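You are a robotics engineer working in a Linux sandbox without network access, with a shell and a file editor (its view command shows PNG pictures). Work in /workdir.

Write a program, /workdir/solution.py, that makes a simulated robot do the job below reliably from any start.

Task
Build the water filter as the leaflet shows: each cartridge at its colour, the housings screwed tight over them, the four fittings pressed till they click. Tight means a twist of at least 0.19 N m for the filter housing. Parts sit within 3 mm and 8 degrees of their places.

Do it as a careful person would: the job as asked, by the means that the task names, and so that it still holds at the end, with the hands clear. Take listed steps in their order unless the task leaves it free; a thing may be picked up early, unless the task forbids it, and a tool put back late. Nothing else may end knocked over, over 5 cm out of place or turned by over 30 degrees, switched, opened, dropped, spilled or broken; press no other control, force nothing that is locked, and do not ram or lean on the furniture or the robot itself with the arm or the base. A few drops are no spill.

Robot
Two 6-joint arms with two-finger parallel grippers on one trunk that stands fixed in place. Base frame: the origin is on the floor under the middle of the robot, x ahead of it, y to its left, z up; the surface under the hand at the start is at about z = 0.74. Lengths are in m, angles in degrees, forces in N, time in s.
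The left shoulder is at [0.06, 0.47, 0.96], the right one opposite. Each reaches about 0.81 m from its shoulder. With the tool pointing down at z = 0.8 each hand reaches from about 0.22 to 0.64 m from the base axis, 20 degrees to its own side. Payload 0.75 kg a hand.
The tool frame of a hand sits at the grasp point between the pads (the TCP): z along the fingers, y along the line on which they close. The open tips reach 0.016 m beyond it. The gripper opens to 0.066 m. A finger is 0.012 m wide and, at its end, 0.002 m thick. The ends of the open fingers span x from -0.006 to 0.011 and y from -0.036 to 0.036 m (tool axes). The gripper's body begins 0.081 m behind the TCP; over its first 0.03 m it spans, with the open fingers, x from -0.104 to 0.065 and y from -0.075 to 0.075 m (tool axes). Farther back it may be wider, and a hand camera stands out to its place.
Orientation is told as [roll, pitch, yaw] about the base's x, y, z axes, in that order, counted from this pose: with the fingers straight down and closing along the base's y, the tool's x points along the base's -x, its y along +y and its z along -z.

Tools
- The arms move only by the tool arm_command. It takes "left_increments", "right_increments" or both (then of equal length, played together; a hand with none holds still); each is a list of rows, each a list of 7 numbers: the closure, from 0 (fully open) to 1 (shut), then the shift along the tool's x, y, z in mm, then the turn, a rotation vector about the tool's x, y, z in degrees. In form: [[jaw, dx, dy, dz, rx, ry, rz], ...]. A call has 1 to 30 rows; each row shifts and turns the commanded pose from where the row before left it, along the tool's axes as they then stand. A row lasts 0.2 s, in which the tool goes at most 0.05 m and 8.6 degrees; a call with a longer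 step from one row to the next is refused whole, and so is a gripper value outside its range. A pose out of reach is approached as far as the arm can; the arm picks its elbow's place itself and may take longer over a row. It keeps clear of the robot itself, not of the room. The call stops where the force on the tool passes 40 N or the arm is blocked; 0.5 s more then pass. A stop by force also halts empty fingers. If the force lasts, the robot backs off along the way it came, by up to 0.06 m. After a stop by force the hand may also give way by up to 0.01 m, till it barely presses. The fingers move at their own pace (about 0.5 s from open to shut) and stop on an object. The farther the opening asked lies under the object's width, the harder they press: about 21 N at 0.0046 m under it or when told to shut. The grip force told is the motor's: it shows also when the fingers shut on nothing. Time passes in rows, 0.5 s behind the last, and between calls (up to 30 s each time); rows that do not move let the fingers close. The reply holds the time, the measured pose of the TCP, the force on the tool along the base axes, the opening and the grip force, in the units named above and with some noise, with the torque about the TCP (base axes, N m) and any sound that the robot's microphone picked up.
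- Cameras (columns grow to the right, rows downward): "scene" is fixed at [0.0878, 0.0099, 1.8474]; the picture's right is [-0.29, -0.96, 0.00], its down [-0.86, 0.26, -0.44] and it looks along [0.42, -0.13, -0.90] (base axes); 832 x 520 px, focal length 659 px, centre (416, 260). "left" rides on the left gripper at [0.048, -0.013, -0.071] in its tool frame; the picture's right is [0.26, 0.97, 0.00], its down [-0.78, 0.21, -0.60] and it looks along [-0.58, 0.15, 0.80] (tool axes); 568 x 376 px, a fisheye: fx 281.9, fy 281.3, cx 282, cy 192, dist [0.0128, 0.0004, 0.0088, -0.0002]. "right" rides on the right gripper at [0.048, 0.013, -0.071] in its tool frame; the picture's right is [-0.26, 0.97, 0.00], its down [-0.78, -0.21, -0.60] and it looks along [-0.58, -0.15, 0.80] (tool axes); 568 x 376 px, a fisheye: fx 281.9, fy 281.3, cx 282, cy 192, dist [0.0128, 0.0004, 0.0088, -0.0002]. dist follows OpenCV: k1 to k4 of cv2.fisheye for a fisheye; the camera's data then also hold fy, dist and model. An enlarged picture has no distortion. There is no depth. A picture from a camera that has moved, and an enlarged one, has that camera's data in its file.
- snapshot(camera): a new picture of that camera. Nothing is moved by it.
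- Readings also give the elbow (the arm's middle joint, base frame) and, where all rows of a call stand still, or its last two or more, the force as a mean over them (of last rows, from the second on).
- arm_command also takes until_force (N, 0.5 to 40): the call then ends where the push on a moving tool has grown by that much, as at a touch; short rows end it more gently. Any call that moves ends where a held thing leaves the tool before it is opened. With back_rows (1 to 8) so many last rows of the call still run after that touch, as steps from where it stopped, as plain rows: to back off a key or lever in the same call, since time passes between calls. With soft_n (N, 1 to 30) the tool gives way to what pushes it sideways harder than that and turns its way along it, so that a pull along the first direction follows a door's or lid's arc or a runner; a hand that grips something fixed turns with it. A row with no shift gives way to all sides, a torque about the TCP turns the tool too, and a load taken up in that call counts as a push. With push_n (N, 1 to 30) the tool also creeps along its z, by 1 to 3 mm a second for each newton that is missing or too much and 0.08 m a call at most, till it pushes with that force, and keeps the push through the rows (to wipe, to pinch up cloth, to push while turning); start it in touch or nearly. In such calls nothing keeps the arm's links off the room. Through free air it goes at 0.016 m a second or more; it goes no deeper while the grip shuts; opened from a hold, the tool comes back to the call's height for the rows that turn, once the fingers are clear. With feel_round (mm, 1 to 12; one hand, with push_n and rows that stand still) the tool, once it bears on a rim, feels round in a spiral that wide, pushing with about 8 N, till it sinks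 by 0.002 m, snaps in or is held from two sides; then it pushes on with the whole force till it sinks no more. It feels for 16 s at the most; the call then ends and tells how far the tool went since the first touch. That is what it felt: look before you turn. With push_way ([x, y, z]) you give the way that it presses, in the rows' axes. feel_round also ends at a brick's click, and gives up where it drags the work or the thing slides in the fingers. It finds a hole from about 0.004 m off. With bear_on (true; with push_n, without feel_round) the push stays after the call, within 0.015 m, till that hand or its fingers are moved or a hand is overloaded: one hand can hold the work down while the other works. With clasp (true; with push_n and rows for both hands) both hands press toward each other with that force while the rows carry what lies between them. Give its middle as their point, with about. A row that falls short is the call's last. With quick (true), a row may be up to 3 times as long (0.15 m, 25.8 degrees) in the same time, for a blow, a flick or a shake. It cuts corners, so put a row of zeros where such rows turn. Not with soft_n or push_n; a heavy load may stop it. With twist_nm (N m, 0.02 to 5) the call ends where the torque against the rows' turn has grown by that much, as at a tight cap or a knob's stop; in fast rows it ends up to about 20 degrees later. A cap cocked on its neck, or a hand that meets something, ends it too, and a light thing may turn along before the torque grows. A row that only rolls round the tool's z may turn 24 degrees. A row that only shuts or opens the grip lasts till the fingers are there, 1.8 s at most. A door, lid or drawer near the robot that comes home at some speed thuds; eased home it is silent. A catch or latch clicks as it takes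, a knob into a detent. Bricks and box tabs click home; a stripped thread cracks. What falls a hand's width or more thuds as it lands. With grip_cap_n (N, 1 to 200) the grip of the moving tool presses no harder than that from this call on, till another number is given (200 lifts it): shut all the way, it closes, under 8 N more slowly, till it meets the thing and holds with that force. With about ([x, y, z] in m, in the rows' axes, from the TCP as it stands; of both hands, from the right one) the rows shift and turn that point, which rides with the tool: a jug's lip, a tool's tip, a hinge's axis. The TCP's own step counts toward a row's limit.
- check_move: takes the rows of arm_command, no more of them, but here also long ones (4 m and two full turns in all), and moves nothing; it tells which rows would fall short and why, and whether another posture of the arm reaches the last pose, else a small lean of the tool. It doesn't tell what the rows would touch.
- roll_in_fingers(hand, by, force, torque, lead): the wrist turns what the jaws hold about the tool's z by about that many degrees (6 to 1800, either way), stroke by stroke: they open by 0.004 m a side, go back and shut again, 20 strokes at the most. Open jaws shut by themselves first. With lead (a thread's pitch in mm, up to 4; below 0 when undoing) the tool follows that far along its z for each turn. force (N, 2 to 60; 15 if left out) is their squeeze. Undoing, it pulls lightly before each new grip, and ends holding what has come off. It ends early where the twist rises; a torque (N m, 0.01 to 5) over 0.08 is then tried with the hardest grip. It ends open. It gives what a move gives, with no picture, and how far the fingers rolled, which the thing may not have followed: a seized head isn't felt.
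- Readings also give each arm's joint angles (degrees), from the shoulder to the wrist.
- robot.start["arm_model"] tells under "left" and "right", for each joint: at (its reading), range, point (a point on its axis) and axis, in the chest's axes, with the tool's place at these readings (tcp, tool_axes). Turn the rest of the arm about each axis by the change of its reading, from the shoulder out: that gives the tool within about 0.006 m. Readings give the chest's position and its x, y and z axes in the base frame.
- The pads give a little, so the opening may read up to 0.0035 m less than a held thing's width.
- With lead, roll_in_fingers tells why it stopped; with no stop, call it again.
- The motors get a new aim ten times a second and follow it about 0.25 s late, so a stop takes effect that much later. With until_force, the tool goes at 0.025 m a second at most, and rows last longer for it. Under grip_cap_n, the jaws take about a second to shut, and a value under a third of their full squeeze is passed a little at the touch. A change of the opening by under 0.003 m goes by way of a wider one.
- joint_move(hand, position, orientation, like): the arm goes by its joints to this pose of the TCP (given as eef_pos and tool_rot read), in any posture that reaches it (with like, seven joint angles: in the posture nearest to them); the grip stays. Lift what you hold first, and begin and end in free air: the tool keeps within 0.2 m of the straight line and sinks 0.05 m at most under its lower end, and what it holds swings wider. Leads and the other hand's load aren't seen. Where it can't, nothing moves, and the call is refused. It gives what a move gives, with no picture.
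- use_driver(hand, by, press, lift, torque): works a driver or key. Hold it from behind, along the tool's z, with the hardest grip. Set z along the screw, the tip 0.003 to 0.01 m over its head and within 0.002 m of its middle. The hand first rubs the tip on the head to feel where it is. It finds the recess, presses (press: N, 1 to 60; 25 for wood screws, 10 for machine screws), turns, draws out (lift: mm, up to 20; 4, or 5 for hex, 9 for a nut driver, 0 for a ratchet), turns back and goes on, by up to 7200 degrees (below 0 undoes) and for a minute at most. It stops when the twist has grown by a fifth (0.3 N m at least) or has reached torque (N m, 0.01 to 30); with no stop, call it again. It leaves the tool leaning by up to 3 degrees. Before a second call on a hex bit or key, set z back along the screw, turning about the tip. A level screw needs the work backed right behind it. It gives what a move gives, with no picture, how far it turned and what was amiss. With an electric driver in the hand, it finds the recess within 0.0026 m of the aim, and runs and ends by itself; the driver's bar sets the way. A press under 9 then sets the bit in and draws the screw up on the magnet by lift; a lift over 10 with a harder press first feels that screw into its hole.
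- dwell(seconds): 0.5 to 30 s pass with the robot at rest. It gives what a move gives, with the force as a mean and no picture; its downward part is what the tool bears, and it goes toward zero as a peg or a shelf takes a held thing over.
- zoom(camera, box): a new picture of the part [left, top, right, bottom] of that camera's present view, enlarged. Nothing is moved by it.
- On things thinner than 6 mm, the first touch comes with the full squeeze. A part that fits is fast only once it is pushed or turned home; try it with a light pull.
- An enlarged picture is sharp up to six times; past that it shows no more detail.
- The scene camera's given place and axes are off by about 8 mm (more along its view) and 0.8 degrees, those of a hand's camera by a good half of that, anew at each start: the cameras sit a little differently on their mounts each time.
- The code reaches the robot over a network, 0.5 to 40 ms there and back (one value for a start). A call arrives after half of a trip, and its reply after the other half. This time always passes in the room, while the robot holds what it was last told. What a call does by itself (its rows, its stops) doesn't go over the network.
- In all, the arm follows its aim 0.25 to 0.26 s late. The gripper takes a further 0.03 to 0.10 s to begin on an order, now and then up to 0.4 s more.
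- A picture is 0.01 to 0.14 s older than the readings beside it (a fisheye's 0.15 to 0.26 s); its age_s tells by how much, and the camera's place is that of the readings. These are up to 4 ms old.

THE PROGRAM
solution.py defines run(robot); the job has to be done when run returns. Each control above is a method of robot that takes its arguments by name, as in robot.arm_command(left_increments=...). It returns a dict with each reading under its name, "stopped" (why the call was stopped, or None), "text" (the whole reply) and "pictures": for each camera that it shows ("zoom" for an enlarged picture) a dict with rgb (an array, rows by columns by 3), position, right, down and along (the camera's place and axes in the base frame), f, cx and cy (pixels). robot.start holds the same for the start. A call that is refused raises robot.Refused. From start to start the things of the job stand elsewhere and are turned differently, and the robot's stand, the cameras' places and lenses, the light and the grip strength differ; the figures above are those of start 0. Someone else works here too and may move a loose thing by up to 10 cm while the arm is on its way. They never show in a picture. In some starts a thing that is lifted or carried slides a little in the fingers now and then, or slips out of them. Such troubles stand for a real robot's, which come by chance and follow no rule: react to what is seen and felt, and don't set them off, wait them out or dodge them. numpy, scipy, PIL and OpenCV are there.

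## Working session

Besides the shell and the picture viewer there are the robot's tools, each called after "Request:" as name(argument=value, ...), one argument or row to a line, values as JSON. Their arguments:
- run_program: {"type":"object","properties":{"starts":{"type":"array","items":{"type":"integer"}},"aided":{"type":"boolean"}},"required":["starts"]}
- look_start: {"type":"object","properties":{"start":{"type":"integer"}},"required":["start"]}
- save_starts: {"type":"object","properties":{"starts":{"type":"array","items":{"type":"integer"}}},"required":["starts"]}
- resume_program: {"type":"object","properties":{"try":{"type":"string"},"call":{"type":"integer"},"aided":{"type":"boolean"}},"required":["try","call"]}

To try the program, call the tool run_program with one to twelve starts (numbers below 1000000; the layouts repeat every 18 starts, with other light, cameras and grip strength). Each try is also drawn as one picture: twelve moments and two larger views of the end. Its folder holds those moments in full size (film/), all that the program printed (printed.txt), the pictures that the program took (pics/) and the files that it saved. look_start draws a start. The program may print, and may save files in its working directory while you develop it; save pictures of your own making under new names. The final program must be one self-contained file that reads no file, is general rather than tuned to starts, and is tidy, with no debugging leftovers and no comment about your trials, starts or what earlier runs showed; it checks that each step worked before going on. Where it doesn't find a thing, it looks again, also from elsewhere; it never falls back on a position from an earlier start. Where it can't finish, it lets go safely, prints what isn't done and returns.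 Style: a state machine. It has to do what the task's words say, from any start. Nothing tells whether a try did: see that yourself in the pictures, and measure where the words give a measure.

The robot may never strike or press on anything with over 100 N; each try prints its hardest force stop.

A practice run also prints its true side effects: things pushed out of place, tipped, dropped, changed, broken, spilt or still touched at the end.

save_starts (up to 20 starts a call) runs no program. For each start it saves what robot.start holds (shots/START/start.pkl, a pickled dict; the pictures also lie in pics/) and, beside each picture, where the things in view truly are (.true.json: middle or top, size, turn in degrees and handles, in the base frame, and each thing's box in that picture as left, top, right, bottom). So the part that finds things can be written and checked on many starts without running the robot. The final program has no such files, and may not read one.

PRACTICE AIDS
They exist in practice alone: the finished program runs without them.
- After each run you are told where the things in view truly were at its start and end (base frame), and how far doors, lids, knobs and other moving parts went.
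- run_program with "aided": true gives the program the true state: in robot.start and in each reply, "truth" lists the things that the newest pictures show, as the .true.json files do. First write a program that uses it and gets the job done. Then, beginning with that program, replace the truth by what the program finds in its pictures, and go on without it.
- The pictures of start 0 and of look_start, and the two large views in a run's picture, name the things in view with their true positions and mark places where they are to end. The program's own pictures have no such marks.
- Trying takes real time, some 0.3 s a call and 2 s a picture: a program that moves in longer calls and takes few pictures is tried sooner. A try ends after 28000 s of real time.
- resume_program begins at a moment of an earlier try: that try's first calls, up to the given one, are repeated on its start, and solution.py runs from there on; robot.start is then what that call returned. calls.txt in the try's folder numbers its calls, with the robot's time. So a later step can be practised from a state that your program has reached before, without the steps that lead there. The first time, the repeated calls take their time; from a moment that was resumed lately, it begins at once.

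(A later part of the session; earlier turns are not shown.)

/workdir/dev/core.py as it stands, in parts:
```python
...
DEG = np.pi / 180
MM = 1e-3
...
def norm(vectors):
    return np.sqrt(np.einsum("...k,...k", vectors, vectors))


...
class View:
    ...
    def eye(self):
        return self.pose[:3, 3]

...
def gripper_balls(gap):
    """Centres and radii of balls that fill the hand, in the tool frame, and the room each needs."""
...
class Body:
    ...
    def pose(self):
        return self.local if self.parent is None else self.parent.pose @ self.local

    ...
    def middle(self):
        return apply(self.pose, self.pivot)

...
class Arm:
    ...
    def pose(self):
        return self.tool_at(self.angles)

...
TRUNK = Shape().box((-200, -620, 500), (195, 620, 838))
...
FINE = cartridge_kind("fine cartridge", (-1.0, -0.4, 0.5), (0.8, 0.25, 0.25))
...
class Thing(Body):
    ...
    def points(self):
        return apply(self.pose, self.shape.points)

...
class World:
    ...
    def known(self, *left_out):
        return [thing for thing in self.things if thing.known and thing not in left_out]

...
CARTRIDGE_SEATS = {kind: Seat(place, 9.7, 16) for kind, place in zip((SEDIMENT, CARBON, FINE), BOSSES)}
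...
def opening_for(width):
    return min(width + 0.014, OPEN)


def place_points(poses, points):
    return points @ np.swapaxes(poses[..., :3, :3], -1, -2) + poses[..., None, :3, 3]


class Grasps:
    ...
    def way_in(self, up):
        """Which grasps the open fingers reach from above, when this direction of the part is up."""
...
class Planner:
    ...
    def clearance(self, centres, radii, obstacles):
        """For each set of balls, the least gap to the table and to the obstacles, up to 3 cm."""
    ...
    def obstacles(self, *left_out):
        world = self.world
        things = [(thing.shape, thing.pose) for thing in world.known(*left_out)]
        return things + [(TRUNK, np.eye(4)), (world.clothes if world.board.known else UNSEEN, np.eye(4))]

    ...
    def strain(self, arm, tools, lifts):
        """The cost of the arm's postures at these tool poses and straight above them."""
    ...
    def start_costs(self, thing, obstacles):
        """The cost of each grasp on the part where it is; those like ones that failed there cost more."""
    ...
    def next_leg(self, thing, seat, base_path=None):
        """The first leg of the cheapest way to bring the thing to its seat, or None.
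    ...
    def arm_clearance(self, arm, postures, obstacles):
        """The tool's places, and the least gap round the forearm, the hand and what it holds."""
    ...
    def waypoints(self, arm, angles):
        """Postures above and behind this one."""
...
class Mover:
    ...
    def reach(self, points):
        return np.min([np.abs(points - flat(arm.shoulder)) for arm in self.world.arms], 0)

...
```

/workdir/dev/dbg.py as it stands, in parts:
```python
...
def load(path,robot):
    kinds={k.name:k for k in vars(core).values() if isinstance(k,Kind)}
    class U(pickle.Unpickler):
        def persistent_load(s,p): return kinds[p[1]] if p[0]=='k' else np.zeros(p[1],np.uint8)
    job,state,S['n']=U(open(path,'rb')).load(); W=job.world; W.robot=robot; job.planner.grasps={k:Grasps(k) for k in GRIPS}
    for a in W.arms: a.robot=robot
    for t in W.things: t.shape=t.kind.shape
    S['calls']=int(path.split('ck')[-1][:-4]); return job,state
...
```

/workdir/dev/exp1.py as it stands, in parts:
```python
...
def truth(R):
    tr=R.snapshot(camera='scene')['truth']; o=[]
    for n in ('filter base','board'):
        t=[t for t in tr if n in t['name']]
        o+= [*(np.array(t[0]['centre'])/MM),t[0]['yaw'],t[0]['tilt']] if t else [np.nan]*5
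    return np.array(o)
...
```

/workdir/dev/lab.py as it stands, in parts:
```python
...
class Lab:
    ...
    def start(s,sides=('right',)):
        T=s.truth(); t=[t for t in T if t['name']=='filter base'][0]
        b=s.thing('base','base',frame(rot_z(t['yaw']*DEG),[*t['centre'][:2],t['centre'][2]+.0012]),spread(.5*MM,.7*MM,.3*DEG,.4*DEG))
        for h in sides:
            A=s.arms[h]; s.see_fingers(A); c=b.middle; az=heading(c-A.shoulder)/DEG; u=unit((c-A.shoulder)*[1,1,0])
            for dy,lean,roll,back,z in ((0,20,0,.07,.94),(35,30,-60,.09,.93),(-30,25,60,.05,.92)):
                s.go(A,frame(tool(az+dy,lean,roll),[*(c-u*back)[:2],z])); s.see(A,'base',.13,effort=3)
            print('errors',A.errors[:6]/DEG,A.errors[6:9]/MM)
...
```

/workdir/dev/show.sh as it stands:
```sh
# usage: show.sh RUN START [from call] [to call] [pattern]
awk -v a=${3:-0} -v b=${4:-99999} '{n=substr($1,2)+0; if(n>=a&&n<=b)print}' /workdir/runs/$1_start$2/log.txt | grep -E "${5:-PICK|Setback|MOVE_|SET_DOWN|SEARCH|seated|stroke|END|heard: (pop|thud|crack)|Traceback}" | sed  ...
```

View /tmp/a.png

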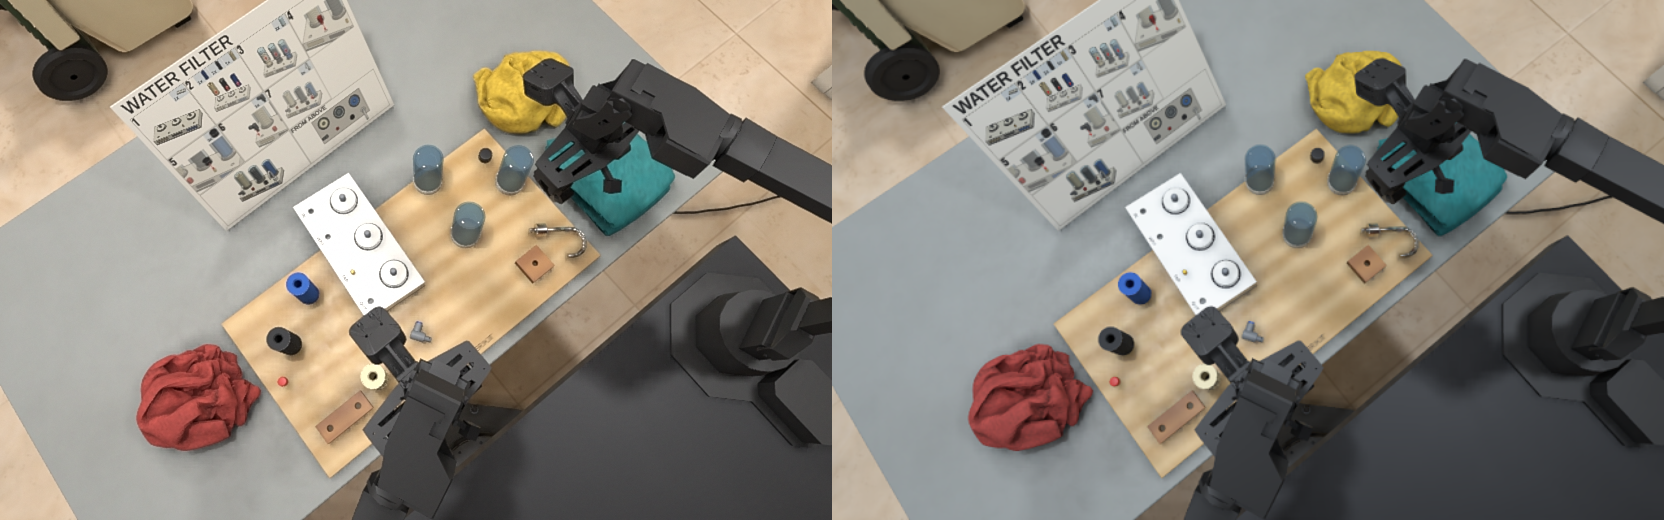

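```bash
cd /workdir; python3 - <<'E'
import json,pickle,numpy as np
for n in range(18):
    T={x['name']:x for x in json.load(open(f'shots/{n}/pics/000_scene.true.json'))['things']}
    b=T['filter base']; o=T.get('water filter parts board')
    a=np.radians(b['yaw']); R=np.array([[np.cos(a),-np.sin(a)],[np.sin(a),np.cos(a)]])
    feet=np.array([(115,47),(115,-47),(-115,47),(-115,-47)])*1e-3@R.T+b['centre'][:2]
    print(n,b['centre'],b['yaw'],b['tilt'],b['foot_top_z'],o and o['centre'][:2], o and np.round((feet[:,0]-o['centre'][0]-.17)*1e3))
for s in (3,9):
  f=open(f'runs/020_start{s}/truth.pkl','rb'); last=None; print(s)
  try:
    while 1:
      c,t=pickle.load(f)
      v=[(x['centre'][:2],x['yaw'],x['tilt']) for x in t if x['name'] in('filter base','water filter parts board')]
      if len(v)==2 and (last is None or np.abs(np.array(v[0][0])-last[0][0]).max()>.003) and c<330: print(' ',c,v); last=v
  except EOFError: pass
E
```

```text
0 [0.417, -0.107, 0.778] 19.0 0 [0.749, 0.808] [0.48, -0.12] [-140. -109. -357. -326.]
1 [0.417, -0.167, 0.778] -93.0 0 [0.749, 0.808] [0.53, -0.17] [-242. -336. -230. -324.]
2 [0.595, -0.221, 0.777] -29.0 1 [0.744, 0.81] [0.48, -0.22] [  68.   23. -133. -178.]
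3 [0.593, -0.02, 0.777] -24.0 1 [0.744, 0.809] [0.48, -0.07] [  67.   29. -143. -181.]
4 [0.399, -0.216, 0.778] -164.0 0 [0.749, 0.808] [0.43, -0.17] [-299. -325.  -77. -103.]
5 [0.488, -0.068, 0.778] 169.0 0 [0.749, 0.808] [0.53, -0.07] [-334. -316. -108.  -90.]
6 [0.536, -0.116, 0.777] -171.0 1 [0.745, 0.809] [0.43, -0.17] [-170. -185.   57.   42.]
7 [0.595, -0.083, 0.777] -20.0 1 [0.744, 0.809] [0.48, -0.07] [  69.   37. -147. -179.]
8 [0.525, -0.12, 0.778] -90.0 0 [0.749, 0.808] [0.48, -0.12] [ -78. -172.  -78. -172.]
9 [0.591, -0.086, 0.776] 176.0 1 [0.744, 0.809] [0.465, -0.117] [-162. -155.   67.   74.]
10 [0.475, -0.17, 0.778] -90.0 0 [0.749, 0.808] [0.43, -0.17] [ -78. -172.  -78. -172.]
11 [0.44, -0.178, 0.778] -3.0 0 [0.749, 0.808] [0.48, -0.12] [ -93.  -98. -322. -327.]
12 [0.447, -0.155, 0.778] 15.0 0 [0.749, 0.808] [0.48, -0.12] [-104.  -80. -326. -302.]
13 [0.531, -0.057, 0.778] 173.0 0 [0.749, 0.808] [0.48, -0.12] [-239. -227.  -11.    1.]
14 [0.575, -0.07, 0.778] -90.0 0 [0.749, 0.808] [0.53, -0.07] [ -78. -172.  -78. -172.]
15 [0.493, -0.122, 0.777] -2.0 1 [0.745, 0.808] [0.422, -0.169] [  18.   14. -212. -216.]
16 [0.377, -0.227, 0.778] 12.0 0 [0.749, 0.808] None None
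17 [0.525, -0.07, 0.778] -90.0 0 [0.749, 0.808] [0.48, -0.07] [ -78. -172.  -78. -172.]
3
  1 [([0.593, -0.02], -24.0, 1), ([0.48, -0.07], -90.0, 0)]
  38 [([0.584, -0.026], -29.0, 1), ([0.48, -0.07], -90.0, 0)]
  40 [([0.565, -0.029], -30.0, 1), ([0.461, -0.071], -91.0, 0)]
  63 [([0.551, -0.038], -31.0, 1), ([0.446, -0.077], -92.0, 0)]
  268 [([0.554, -0.038], -31.0, 1), ([0.445, -0.077], -92.0, 0)]
  288 [([0.557, -0.039], -30.0, 1), ([0.445, -0.077], -92.0, 0)]
  319 [([0.56, -0.038], -29.0, 1), ([0.445, -0.077], -92.0, 0)]
9
  1 [([0.591, -0.086], 176.0, 1), ([0.465, -0.117], -90.0, 0)]
  40 [([0.588, -0.077], 175.0, 1), ([0.462, -0.106], -91.0, 0)]
  43 [([0.592, -0.075], 174.0, 1), ([0.466, -0.102], -92.0, 0)]
  66 [([0.584, -0.079], 170.0, 1), ([0.466, -0.102], -92.0, 0)]
  101 [([0.587, -0.074], 173.0, 1), ([0.466, -0.102], -92.0, 0)]
  108 [([0.582, -0.082], 165.0, 1), ([0.466, -0.102], -92.0, 0)]
  110 [([0.561, -0.076], 163.0, 1), ([0.466, -0.102], -92.0, 0)]
  134 [([0.556, -0.082], 159.0, 1), ([0.466, -0.102], -92.0, 0)]
  136 [([0.54, -0.085], 157.0, 1), ([0.449, -0.102], -93.0, 0)]
  317 [([0.544, -0.087], 158.0, 1), ([0.449, -0.102], -93.0, 0)]
```

```bash
cd /workdir/dev; python3 - <<'E'
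import data,pickle,cv2,numpy as np
ims=[]
for n,z in ((9,.833),(14,.833),(9,.74),(6,.74)):
    c=pickle.load(open(f'/workdir/shots/{n}/start.pkl','rb'))['pictures']['scene']
    X,Y=np.meshgrid(np.arange(.45,.05,-.001),np.arange(.25,-.55,-.001),indexing='ij')
    P=np.dstack([X,Y,0*X+z])-c['position']; w=P@np.array(c['along']); u=(P@np.array(c['right']))/w*c['f']+c['cx']; v=(P@np.array(c['down']))/w*c['f']+c['cy']
    im=cv2.remap(np.ascontiguousarray(c['rgb']),u.astype('f'),v.astype('f'),1)[...,::-1].copy()
    for x in (.15,.2,.25,.3):
        r=int((.45-x)*1000); im[r,::4]=(0,0,255); cv2.putText(im,str(x),(2,r-2),0,.45,(0,255,255),1)
    cv2.putText(im,f'{n} z{z}',(60,20),0,.7,(255,0,0),2); ims.append(im)
cv2.imwrite('/tmp/a.png',np.vstack([np.hstack(ims[:2]),np.hstack(ims[2:])]))
E
```

```text
(no output)
```

View /tmp/a.png

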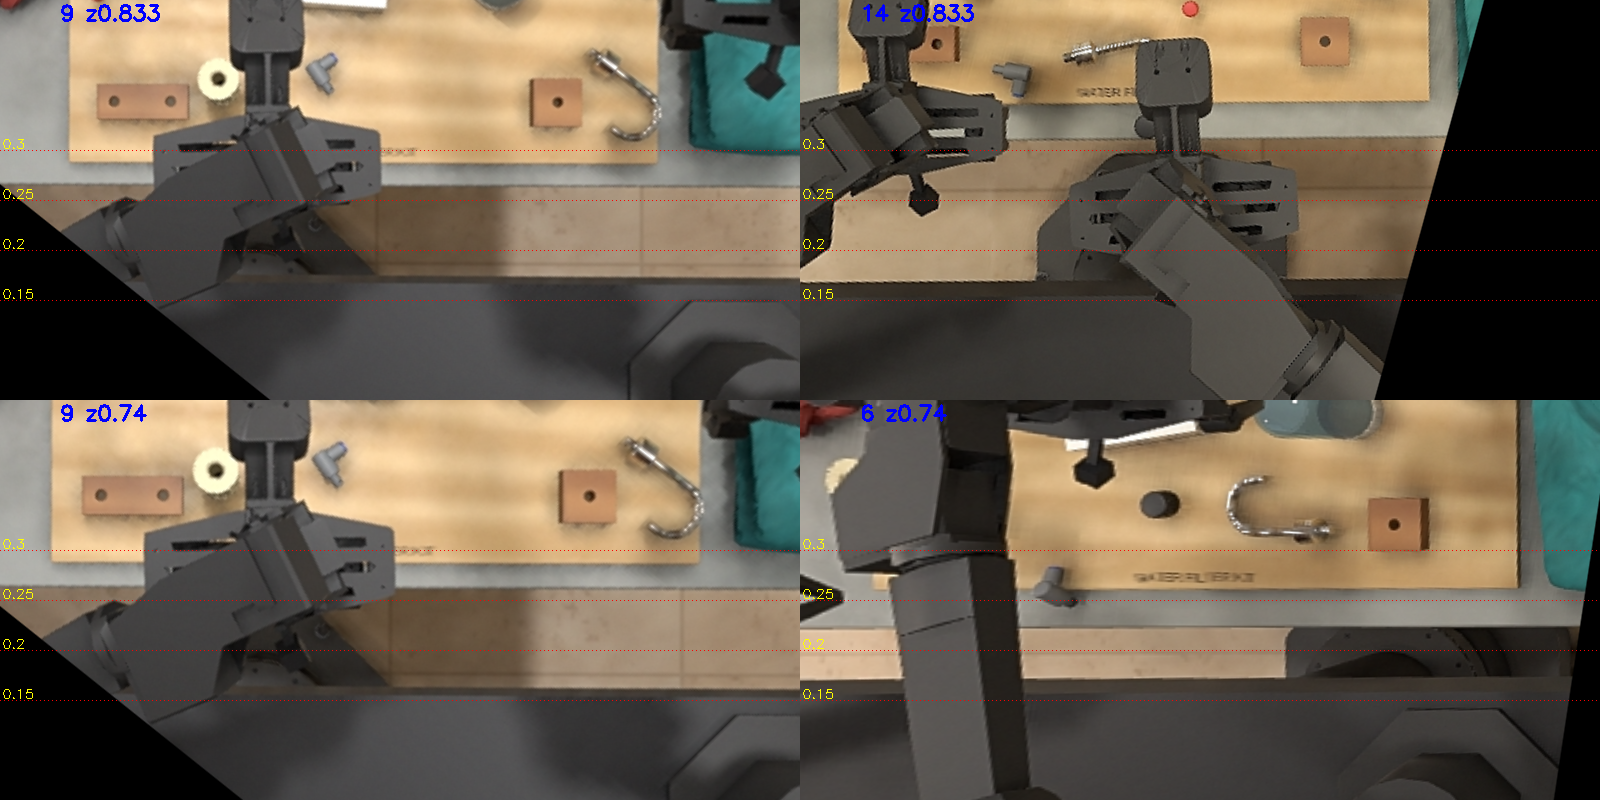

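```bash
cd /workdir; sh dev/show.sh 020 1 | head -14; sh dev/show.sh 020 2 | head -30 | uniq -f2; ls runs/020_start1/ck* | sed 's/.*ck//' | sort -n | tail -22 | tr '\n' ' '; echo;  ls runs/020_start2/ck* | sed 's/.*ck//' | sort -n | tail -8 | tr '\n' ' '; cat dev/diag.py
```

```text
[29 t40] PICK spout right w9 5>6 table c14.4
[48 t70] PICK sediment cartridge right w39 23>25 filter base c0.0
[74 t102] seated sediment cartridge True [-86. 23.4 11.1] tilt 0.4 yaw 75.0
[75 t102] PICK carbon cartridge right w39 51>51 filter base c1.1
[99 t134] seated carbon cartridge True [ 0.5 25.1 10.6] tilt 1.0 yaw -165.1
[113 t165] Setback: no way to take the fine cartridge.
[117 t176] Setback: no way to take the fine cartridge.
[121 t186] Setback: no way to take the fine cartridge.
[125 t196] Setback: no way to take the fine cartridge.
[129 t206] Setback: no way to take the fine cartridge.
[133 t216] Setback: no way to take the fine cartridge.
[137 t226] Setback: no way to take the fine cartridge.
[141 t237] Setback: no way to take the fine cartridge.
[145 t247] Setback: no way to take the fine cartridge.
[32 t48] PICK spout right w25 52>51 board c3.5
[56 t85] MOVE_BASE ('right', [-0.1, 0.0, 0.0])
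[56 t85] Setback: no free way for the arm.
[57 t85] MOVE_BASE ('right', [-0.1, 0.0, 0.0])
[57 t85] Setback: no free way for the arm.
[58 t85] MOVE_BASE ('right', [-0.1, 0.0, 0.0])
[58 t85] Setback: no free way for the arm.
[59 t85] MOVE_BASE ('right', [-0.1, 0.0, 0.0])
[59 t85] Setback: no free way for the arm.
[60 t85] MOVE_BASE ('right', [-0.1, 0.0, 0.0])
[60 t85] Setback: no free way for the arm.
[61 t85] MOVE_BASE ('right', [-0.1, 0.0, 0.0])
[61 t85] Setback: no free way for the arm.
[62 t85] MOVE_BASE ('right', [-0.1, 0.0, 0.0])
[62 t85] Setback: no free way for the arm.
[64 t85] PICK sediment cartridge right w39 25>23 filter base c0.0
[64 t85] Setback: no free way for the arm.
[65 t85] PICK sediment cartridge right w39 25>23 filter base c0.0
[65 t85] Setback: no free way for the arm.
[66 t85] PICK sediment cartridge right w39 25>23 filter base c0.0
[66 t85] Setback: no free way for the arm.
[67 t85] PICK sediment cartridge right w39 25>23 filter base c0.0
[67 t85] Setback: no free way for the arm.
[68 t85] PICK sediment cartridge right w39 25>23 filter base c0.0
[68 t85] Setback: no free way for the arm.
[69 t85] PICK sediment cartridge right w39 25>23 filter base c0.0
[69 t85] Setback: no free way for the arm.
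[70 t85] PICK sediment cartridge right w39 25>23 filter base c0.0
[70 t85] Setback: no free way for the arm.
[71 t85] PICK sediment cartridge right w39 25>23 filter base c0.0
48.pkl 59.pkl 70.pkl 74.pkl 75.pkl 86.pkl 95.pkl 99.pkl 113.pkl 117.pkl 121.pkl 125.pkl 129.pkl 133.pkl 137.pkl 141.pkl 145.pkl 149.pkl 153.pkl 157.pkl 161.pkl 165.pkl 
70.pkl 71.pkl 72.pkl 73.pkl 74.pkl 75.pkl 76.pkl 77.pkl from plan import *
P=None
for a in sys.argv[1:]:
    n,k=a.split(':'); n=int(n); W=load(n)
    if P is None: P=Planner(W)
    P.world=W
    i=dict(e=8,s=9,h=None)[k]
    if i is None:
        th=[t for t in W.parts[3:6] if t.pose[2,2]<.5][0]; seat=HOUSING_SEATS[1]
        for t in W.parts[:3]: t.put(CARTRIDGE_SEATS[t.kind].pose,spread(.001),W.base)
    else:
        th=W.parts[i]; seat=FITTING_SEATS[th.kind]
        for t in W.parts[:3]: t.put(CARTRIDGE_SEATS[t.kind].pose,spread(.001),W.base)
        for t,s in zip(W.parts[3:6],HOUSING_SEATS): t.put(s.pose,spread(.001),W.base)
        for t in W.parts[6:i]: t.put(FITTING_SEATS[t.kind].pose,spread(.001),W.base)
    G=P.grasps[th.kind]; ob=P.obstacles(th)
    print(a,'at',th.middle,'zaxis',th.pose[:3,2],'xaxis',th.pose[:3,0],'grasps',len(G.poses),'way_in',G.way_in(th.pose[2,:3]).sum())
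    for arm in W.arms:
        s=P.grasp_costs(arm,th.kind,np.array([th.pose]),ob,HOVER,False)[0]; s0=P.grasp_costs(arm,th.kind,np.array([th.pose]),[],HOVER,False)[0]
        e=P.grasp_costs(arm,th.kind,np.array([W.base.pose@seat.pose]),ob,seat.depth*MM+.025,False)[0]
        print('  ',arm.side,'dist',norm((th.middle-arm.shoulder)[:2]).round(2),'starts',np.isfinite(s).sum(),'no obst',np.isfinite(s0).sum(),'ends',np.isfinite(e).sum(),'dist',norm((apply(W.base.pose,seat.pose[:3,3])-arm.shoulder)[:2]).round(2))
        w=G.way_in(th.pose[2,:3]); tools=th.pose@G.poses; reach=w&np.isfinite(P.strain(arm,tools,(0,HOVER)))
        res=[]
        for j in np.nonzero(reach)[0]:
            c,r,room=gripper_balls(opening_for(G.widths[j])); pts=place_points(tools[j:j+1],c)
            g=[(P.clearance(pts,r+room,[])[0],'table')]+[(P.clearance(pts,r+room,[(t.shape,t.pose)])[0],t.kind.name) for t in W.known(th)]+[(P.clearance(pts,r+room,[(W.clothes,np.eye(4))])[0],'cloth')]
            m=min(g,key=lambda e:e[0]); res.append((round(m[0]/MM,1),m[1],round(G.widths[j]/MM),round(np.degrees(np.arccos(-tools[j,2,2])))))
        print('      reach',reach.sum(),sorted(res)[::-1][:5], 'low',((th.points[:,2]-W.level(th.points)).min()/MM).round(1))
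```

```bash
cd /workdir/dev; cat > ck.py <<'E'
import dbg,sys
from core import *
from types import SimpleNamespace as NS
np.set_printoptions(precision=3,suppress=True,linewidth=200)
def ck(path):
    job,state=dbg.load('/workdir/runs/'+path,NS(Refused=KeyError)); return job,job.world,job.planner
def why(W,P,th,top=5):
    G=P.grasps[th.kind]; print(th.kind.name,th.middle,'z',th.pose[:3,2])
    for arm in W.arms:
        w=G.way_in(th.pose[2,:3]); tools=th.pose@G.poses; reach=w&np.isfinite(P.strain(arm,tools,(0,.025))); res=[]
        for j in np.nonzero(reach)[0]:
            c,r,room=gripper_balls(opening_for(G.widths[j])); pts=place_points(tools[j:j+1],c)
            g=[(P.clearance(pts,r+room,[])[0],'table')]+[(P.clearance(pts,r+room,[(t.shape,t.pose)])[0],t.kind.name) for t in W.known(th)]+[(P.clearance(pts,r+room,[(W.clothes,np.eye(4))])[0],'cloth'),(P.clearance(pts,r+room,[(TRUNK,np.eye(4))])[0],'trunk')]
            m=min(g,key=lambda e:e[0]); res.append((float(round(m[0]/MM,1)),m[1],round(G.widths[j]/MM),round(np.degrees(np.arccos(-tools[j,2,2])))))
        print('  ',arm.side,'dist %.3f'%norm((th.middle-arm.shoulder)[:2]),'reach',reach.sum(),sorted(res)[::-1][:top])
E
cat > t9.py <<'E'
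from ck import *
job,W,P=ck('020_start1/ck99.pkl'); print([(t.kind.name[:4],t.middle.round(2).tolist()) for t in W.things]); th=W.parts[0]; why(W,P,th)
print(P.start_costs(th,P.obstacles(th)).min(1), P.next_leg(th,CARTRIDGE_SEATS[FINE]))
print([ (h[:, :].shape) for h in W.clothes.hulls], W.clothes.points.min(0),W.clothes.points.max(0))
job,W,P=ck('020_start2/ck56.pkl'); arm=W.arms[0]; print(arm.pose,arm.angles/DEG,arm.gap); sp=W.parts[-1]; print(sp.pose)
obs=P.obstacles(None); N=P.waypoints(arm,arm.angles)
print(P.arm_clearance(arm,[arm.angles],obs)[1])
for q in N: print((q/DEG).round(),(P.arm_clearance(arm,np.linspace(arm.angles,q,8),obs)[1]/MM).round(1))
E
python3 t9.py
```

```text
[99] [('boar', [0.53, -0.17, 0.75]), ('filt', [0.42, -0.17, 0.78]), ('leaf', [0.91, -0.06, 0.87]), ('fine', [0.68, 0.09, 0.79]), ('carb', [0.44, -0.17, 0.84]), ('sedi', [0.45, -0.09, 0.84]), ('hous', [0.5, -0.4, 0.8]), ('hous', [0.58, -0.46, 0.8]), ('hous', [0.78, -0.31, 0.77]), ('vent', [0.43, 0.12, 0.77]), ('tap ', [0.34, -0.37, 0.75]), ('inle', [0.59, 0.04, 0.76]), ('spou', [0.6, -0.28, 0.76])]
[99] fine cartridge [0.683 0.089 0.795] z [ 0.004 -0.013  1.   ]
[99]    right dist 0.837 reach 0 []
[99]    left dist 0.731 reach 49 [(30.0, 'table', 39, 65), (30.0, 'table', 39, 58), (30.0, 'table', 39, 58), (30.0, 'table', 39, 51), (30.0, 'table', 39, 43)]
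[99] [ inf 0.43] None
[99] [(22, 4), (20, 4), (18, 4)] [ 0.37  -0.695  0.74 ] [0.765 0.24  0.825]
[56] [[ 0.555 -0.476  0.683  0.363]
 [-0.298 -0.879 -0.371 -0.417]
 [ 0.777  0.003 -0.629  0.833]
 [ 0.     0.     0.     1.   ]] [ 37.718  12.708 150.808 -99.64   46.184 -21.366] 0.0384
[56] [[-0.486  0.874 -0.022  0.376]
 [-0.874 -0.486  0.009 -0.423]
 [-0.003  0.024  1.     0.761]
 [ 0.     0.     0.     1.   ]]
[56] [0.013]
[56] [ 38.   2. 150. -89.  45. -37.] [12.6  9.7  5.4  2.5 -1.4 -3.5 -5.  -3.2]
[56] [ 38.  -9. 148. -75.  47. -56.] [12.6  3.1 -6.2 -4.5  4.8 16.4 27.9 30. ]
[56] [ 38. -21. 141. -61.  54. -78.] [12.6 -5.5  4.1 27.3 30.  30.  30.  30. ]
[56] [ 38.  -4. 158. -91.  45. -34.] [12.6  9.1  4.1  0.5 -0.9 -5.5 -2.2  2.4]
[56] [ 38. -59. 157. -51.  67. -99.] [12.6 -1.5 30.  30.  30.  30.  30.  30. ]
[56] [ 38. -12.  82.   0.  85. -11.] [12.6  7.2 30.  30.  30.  30.  30.  30. ]
```

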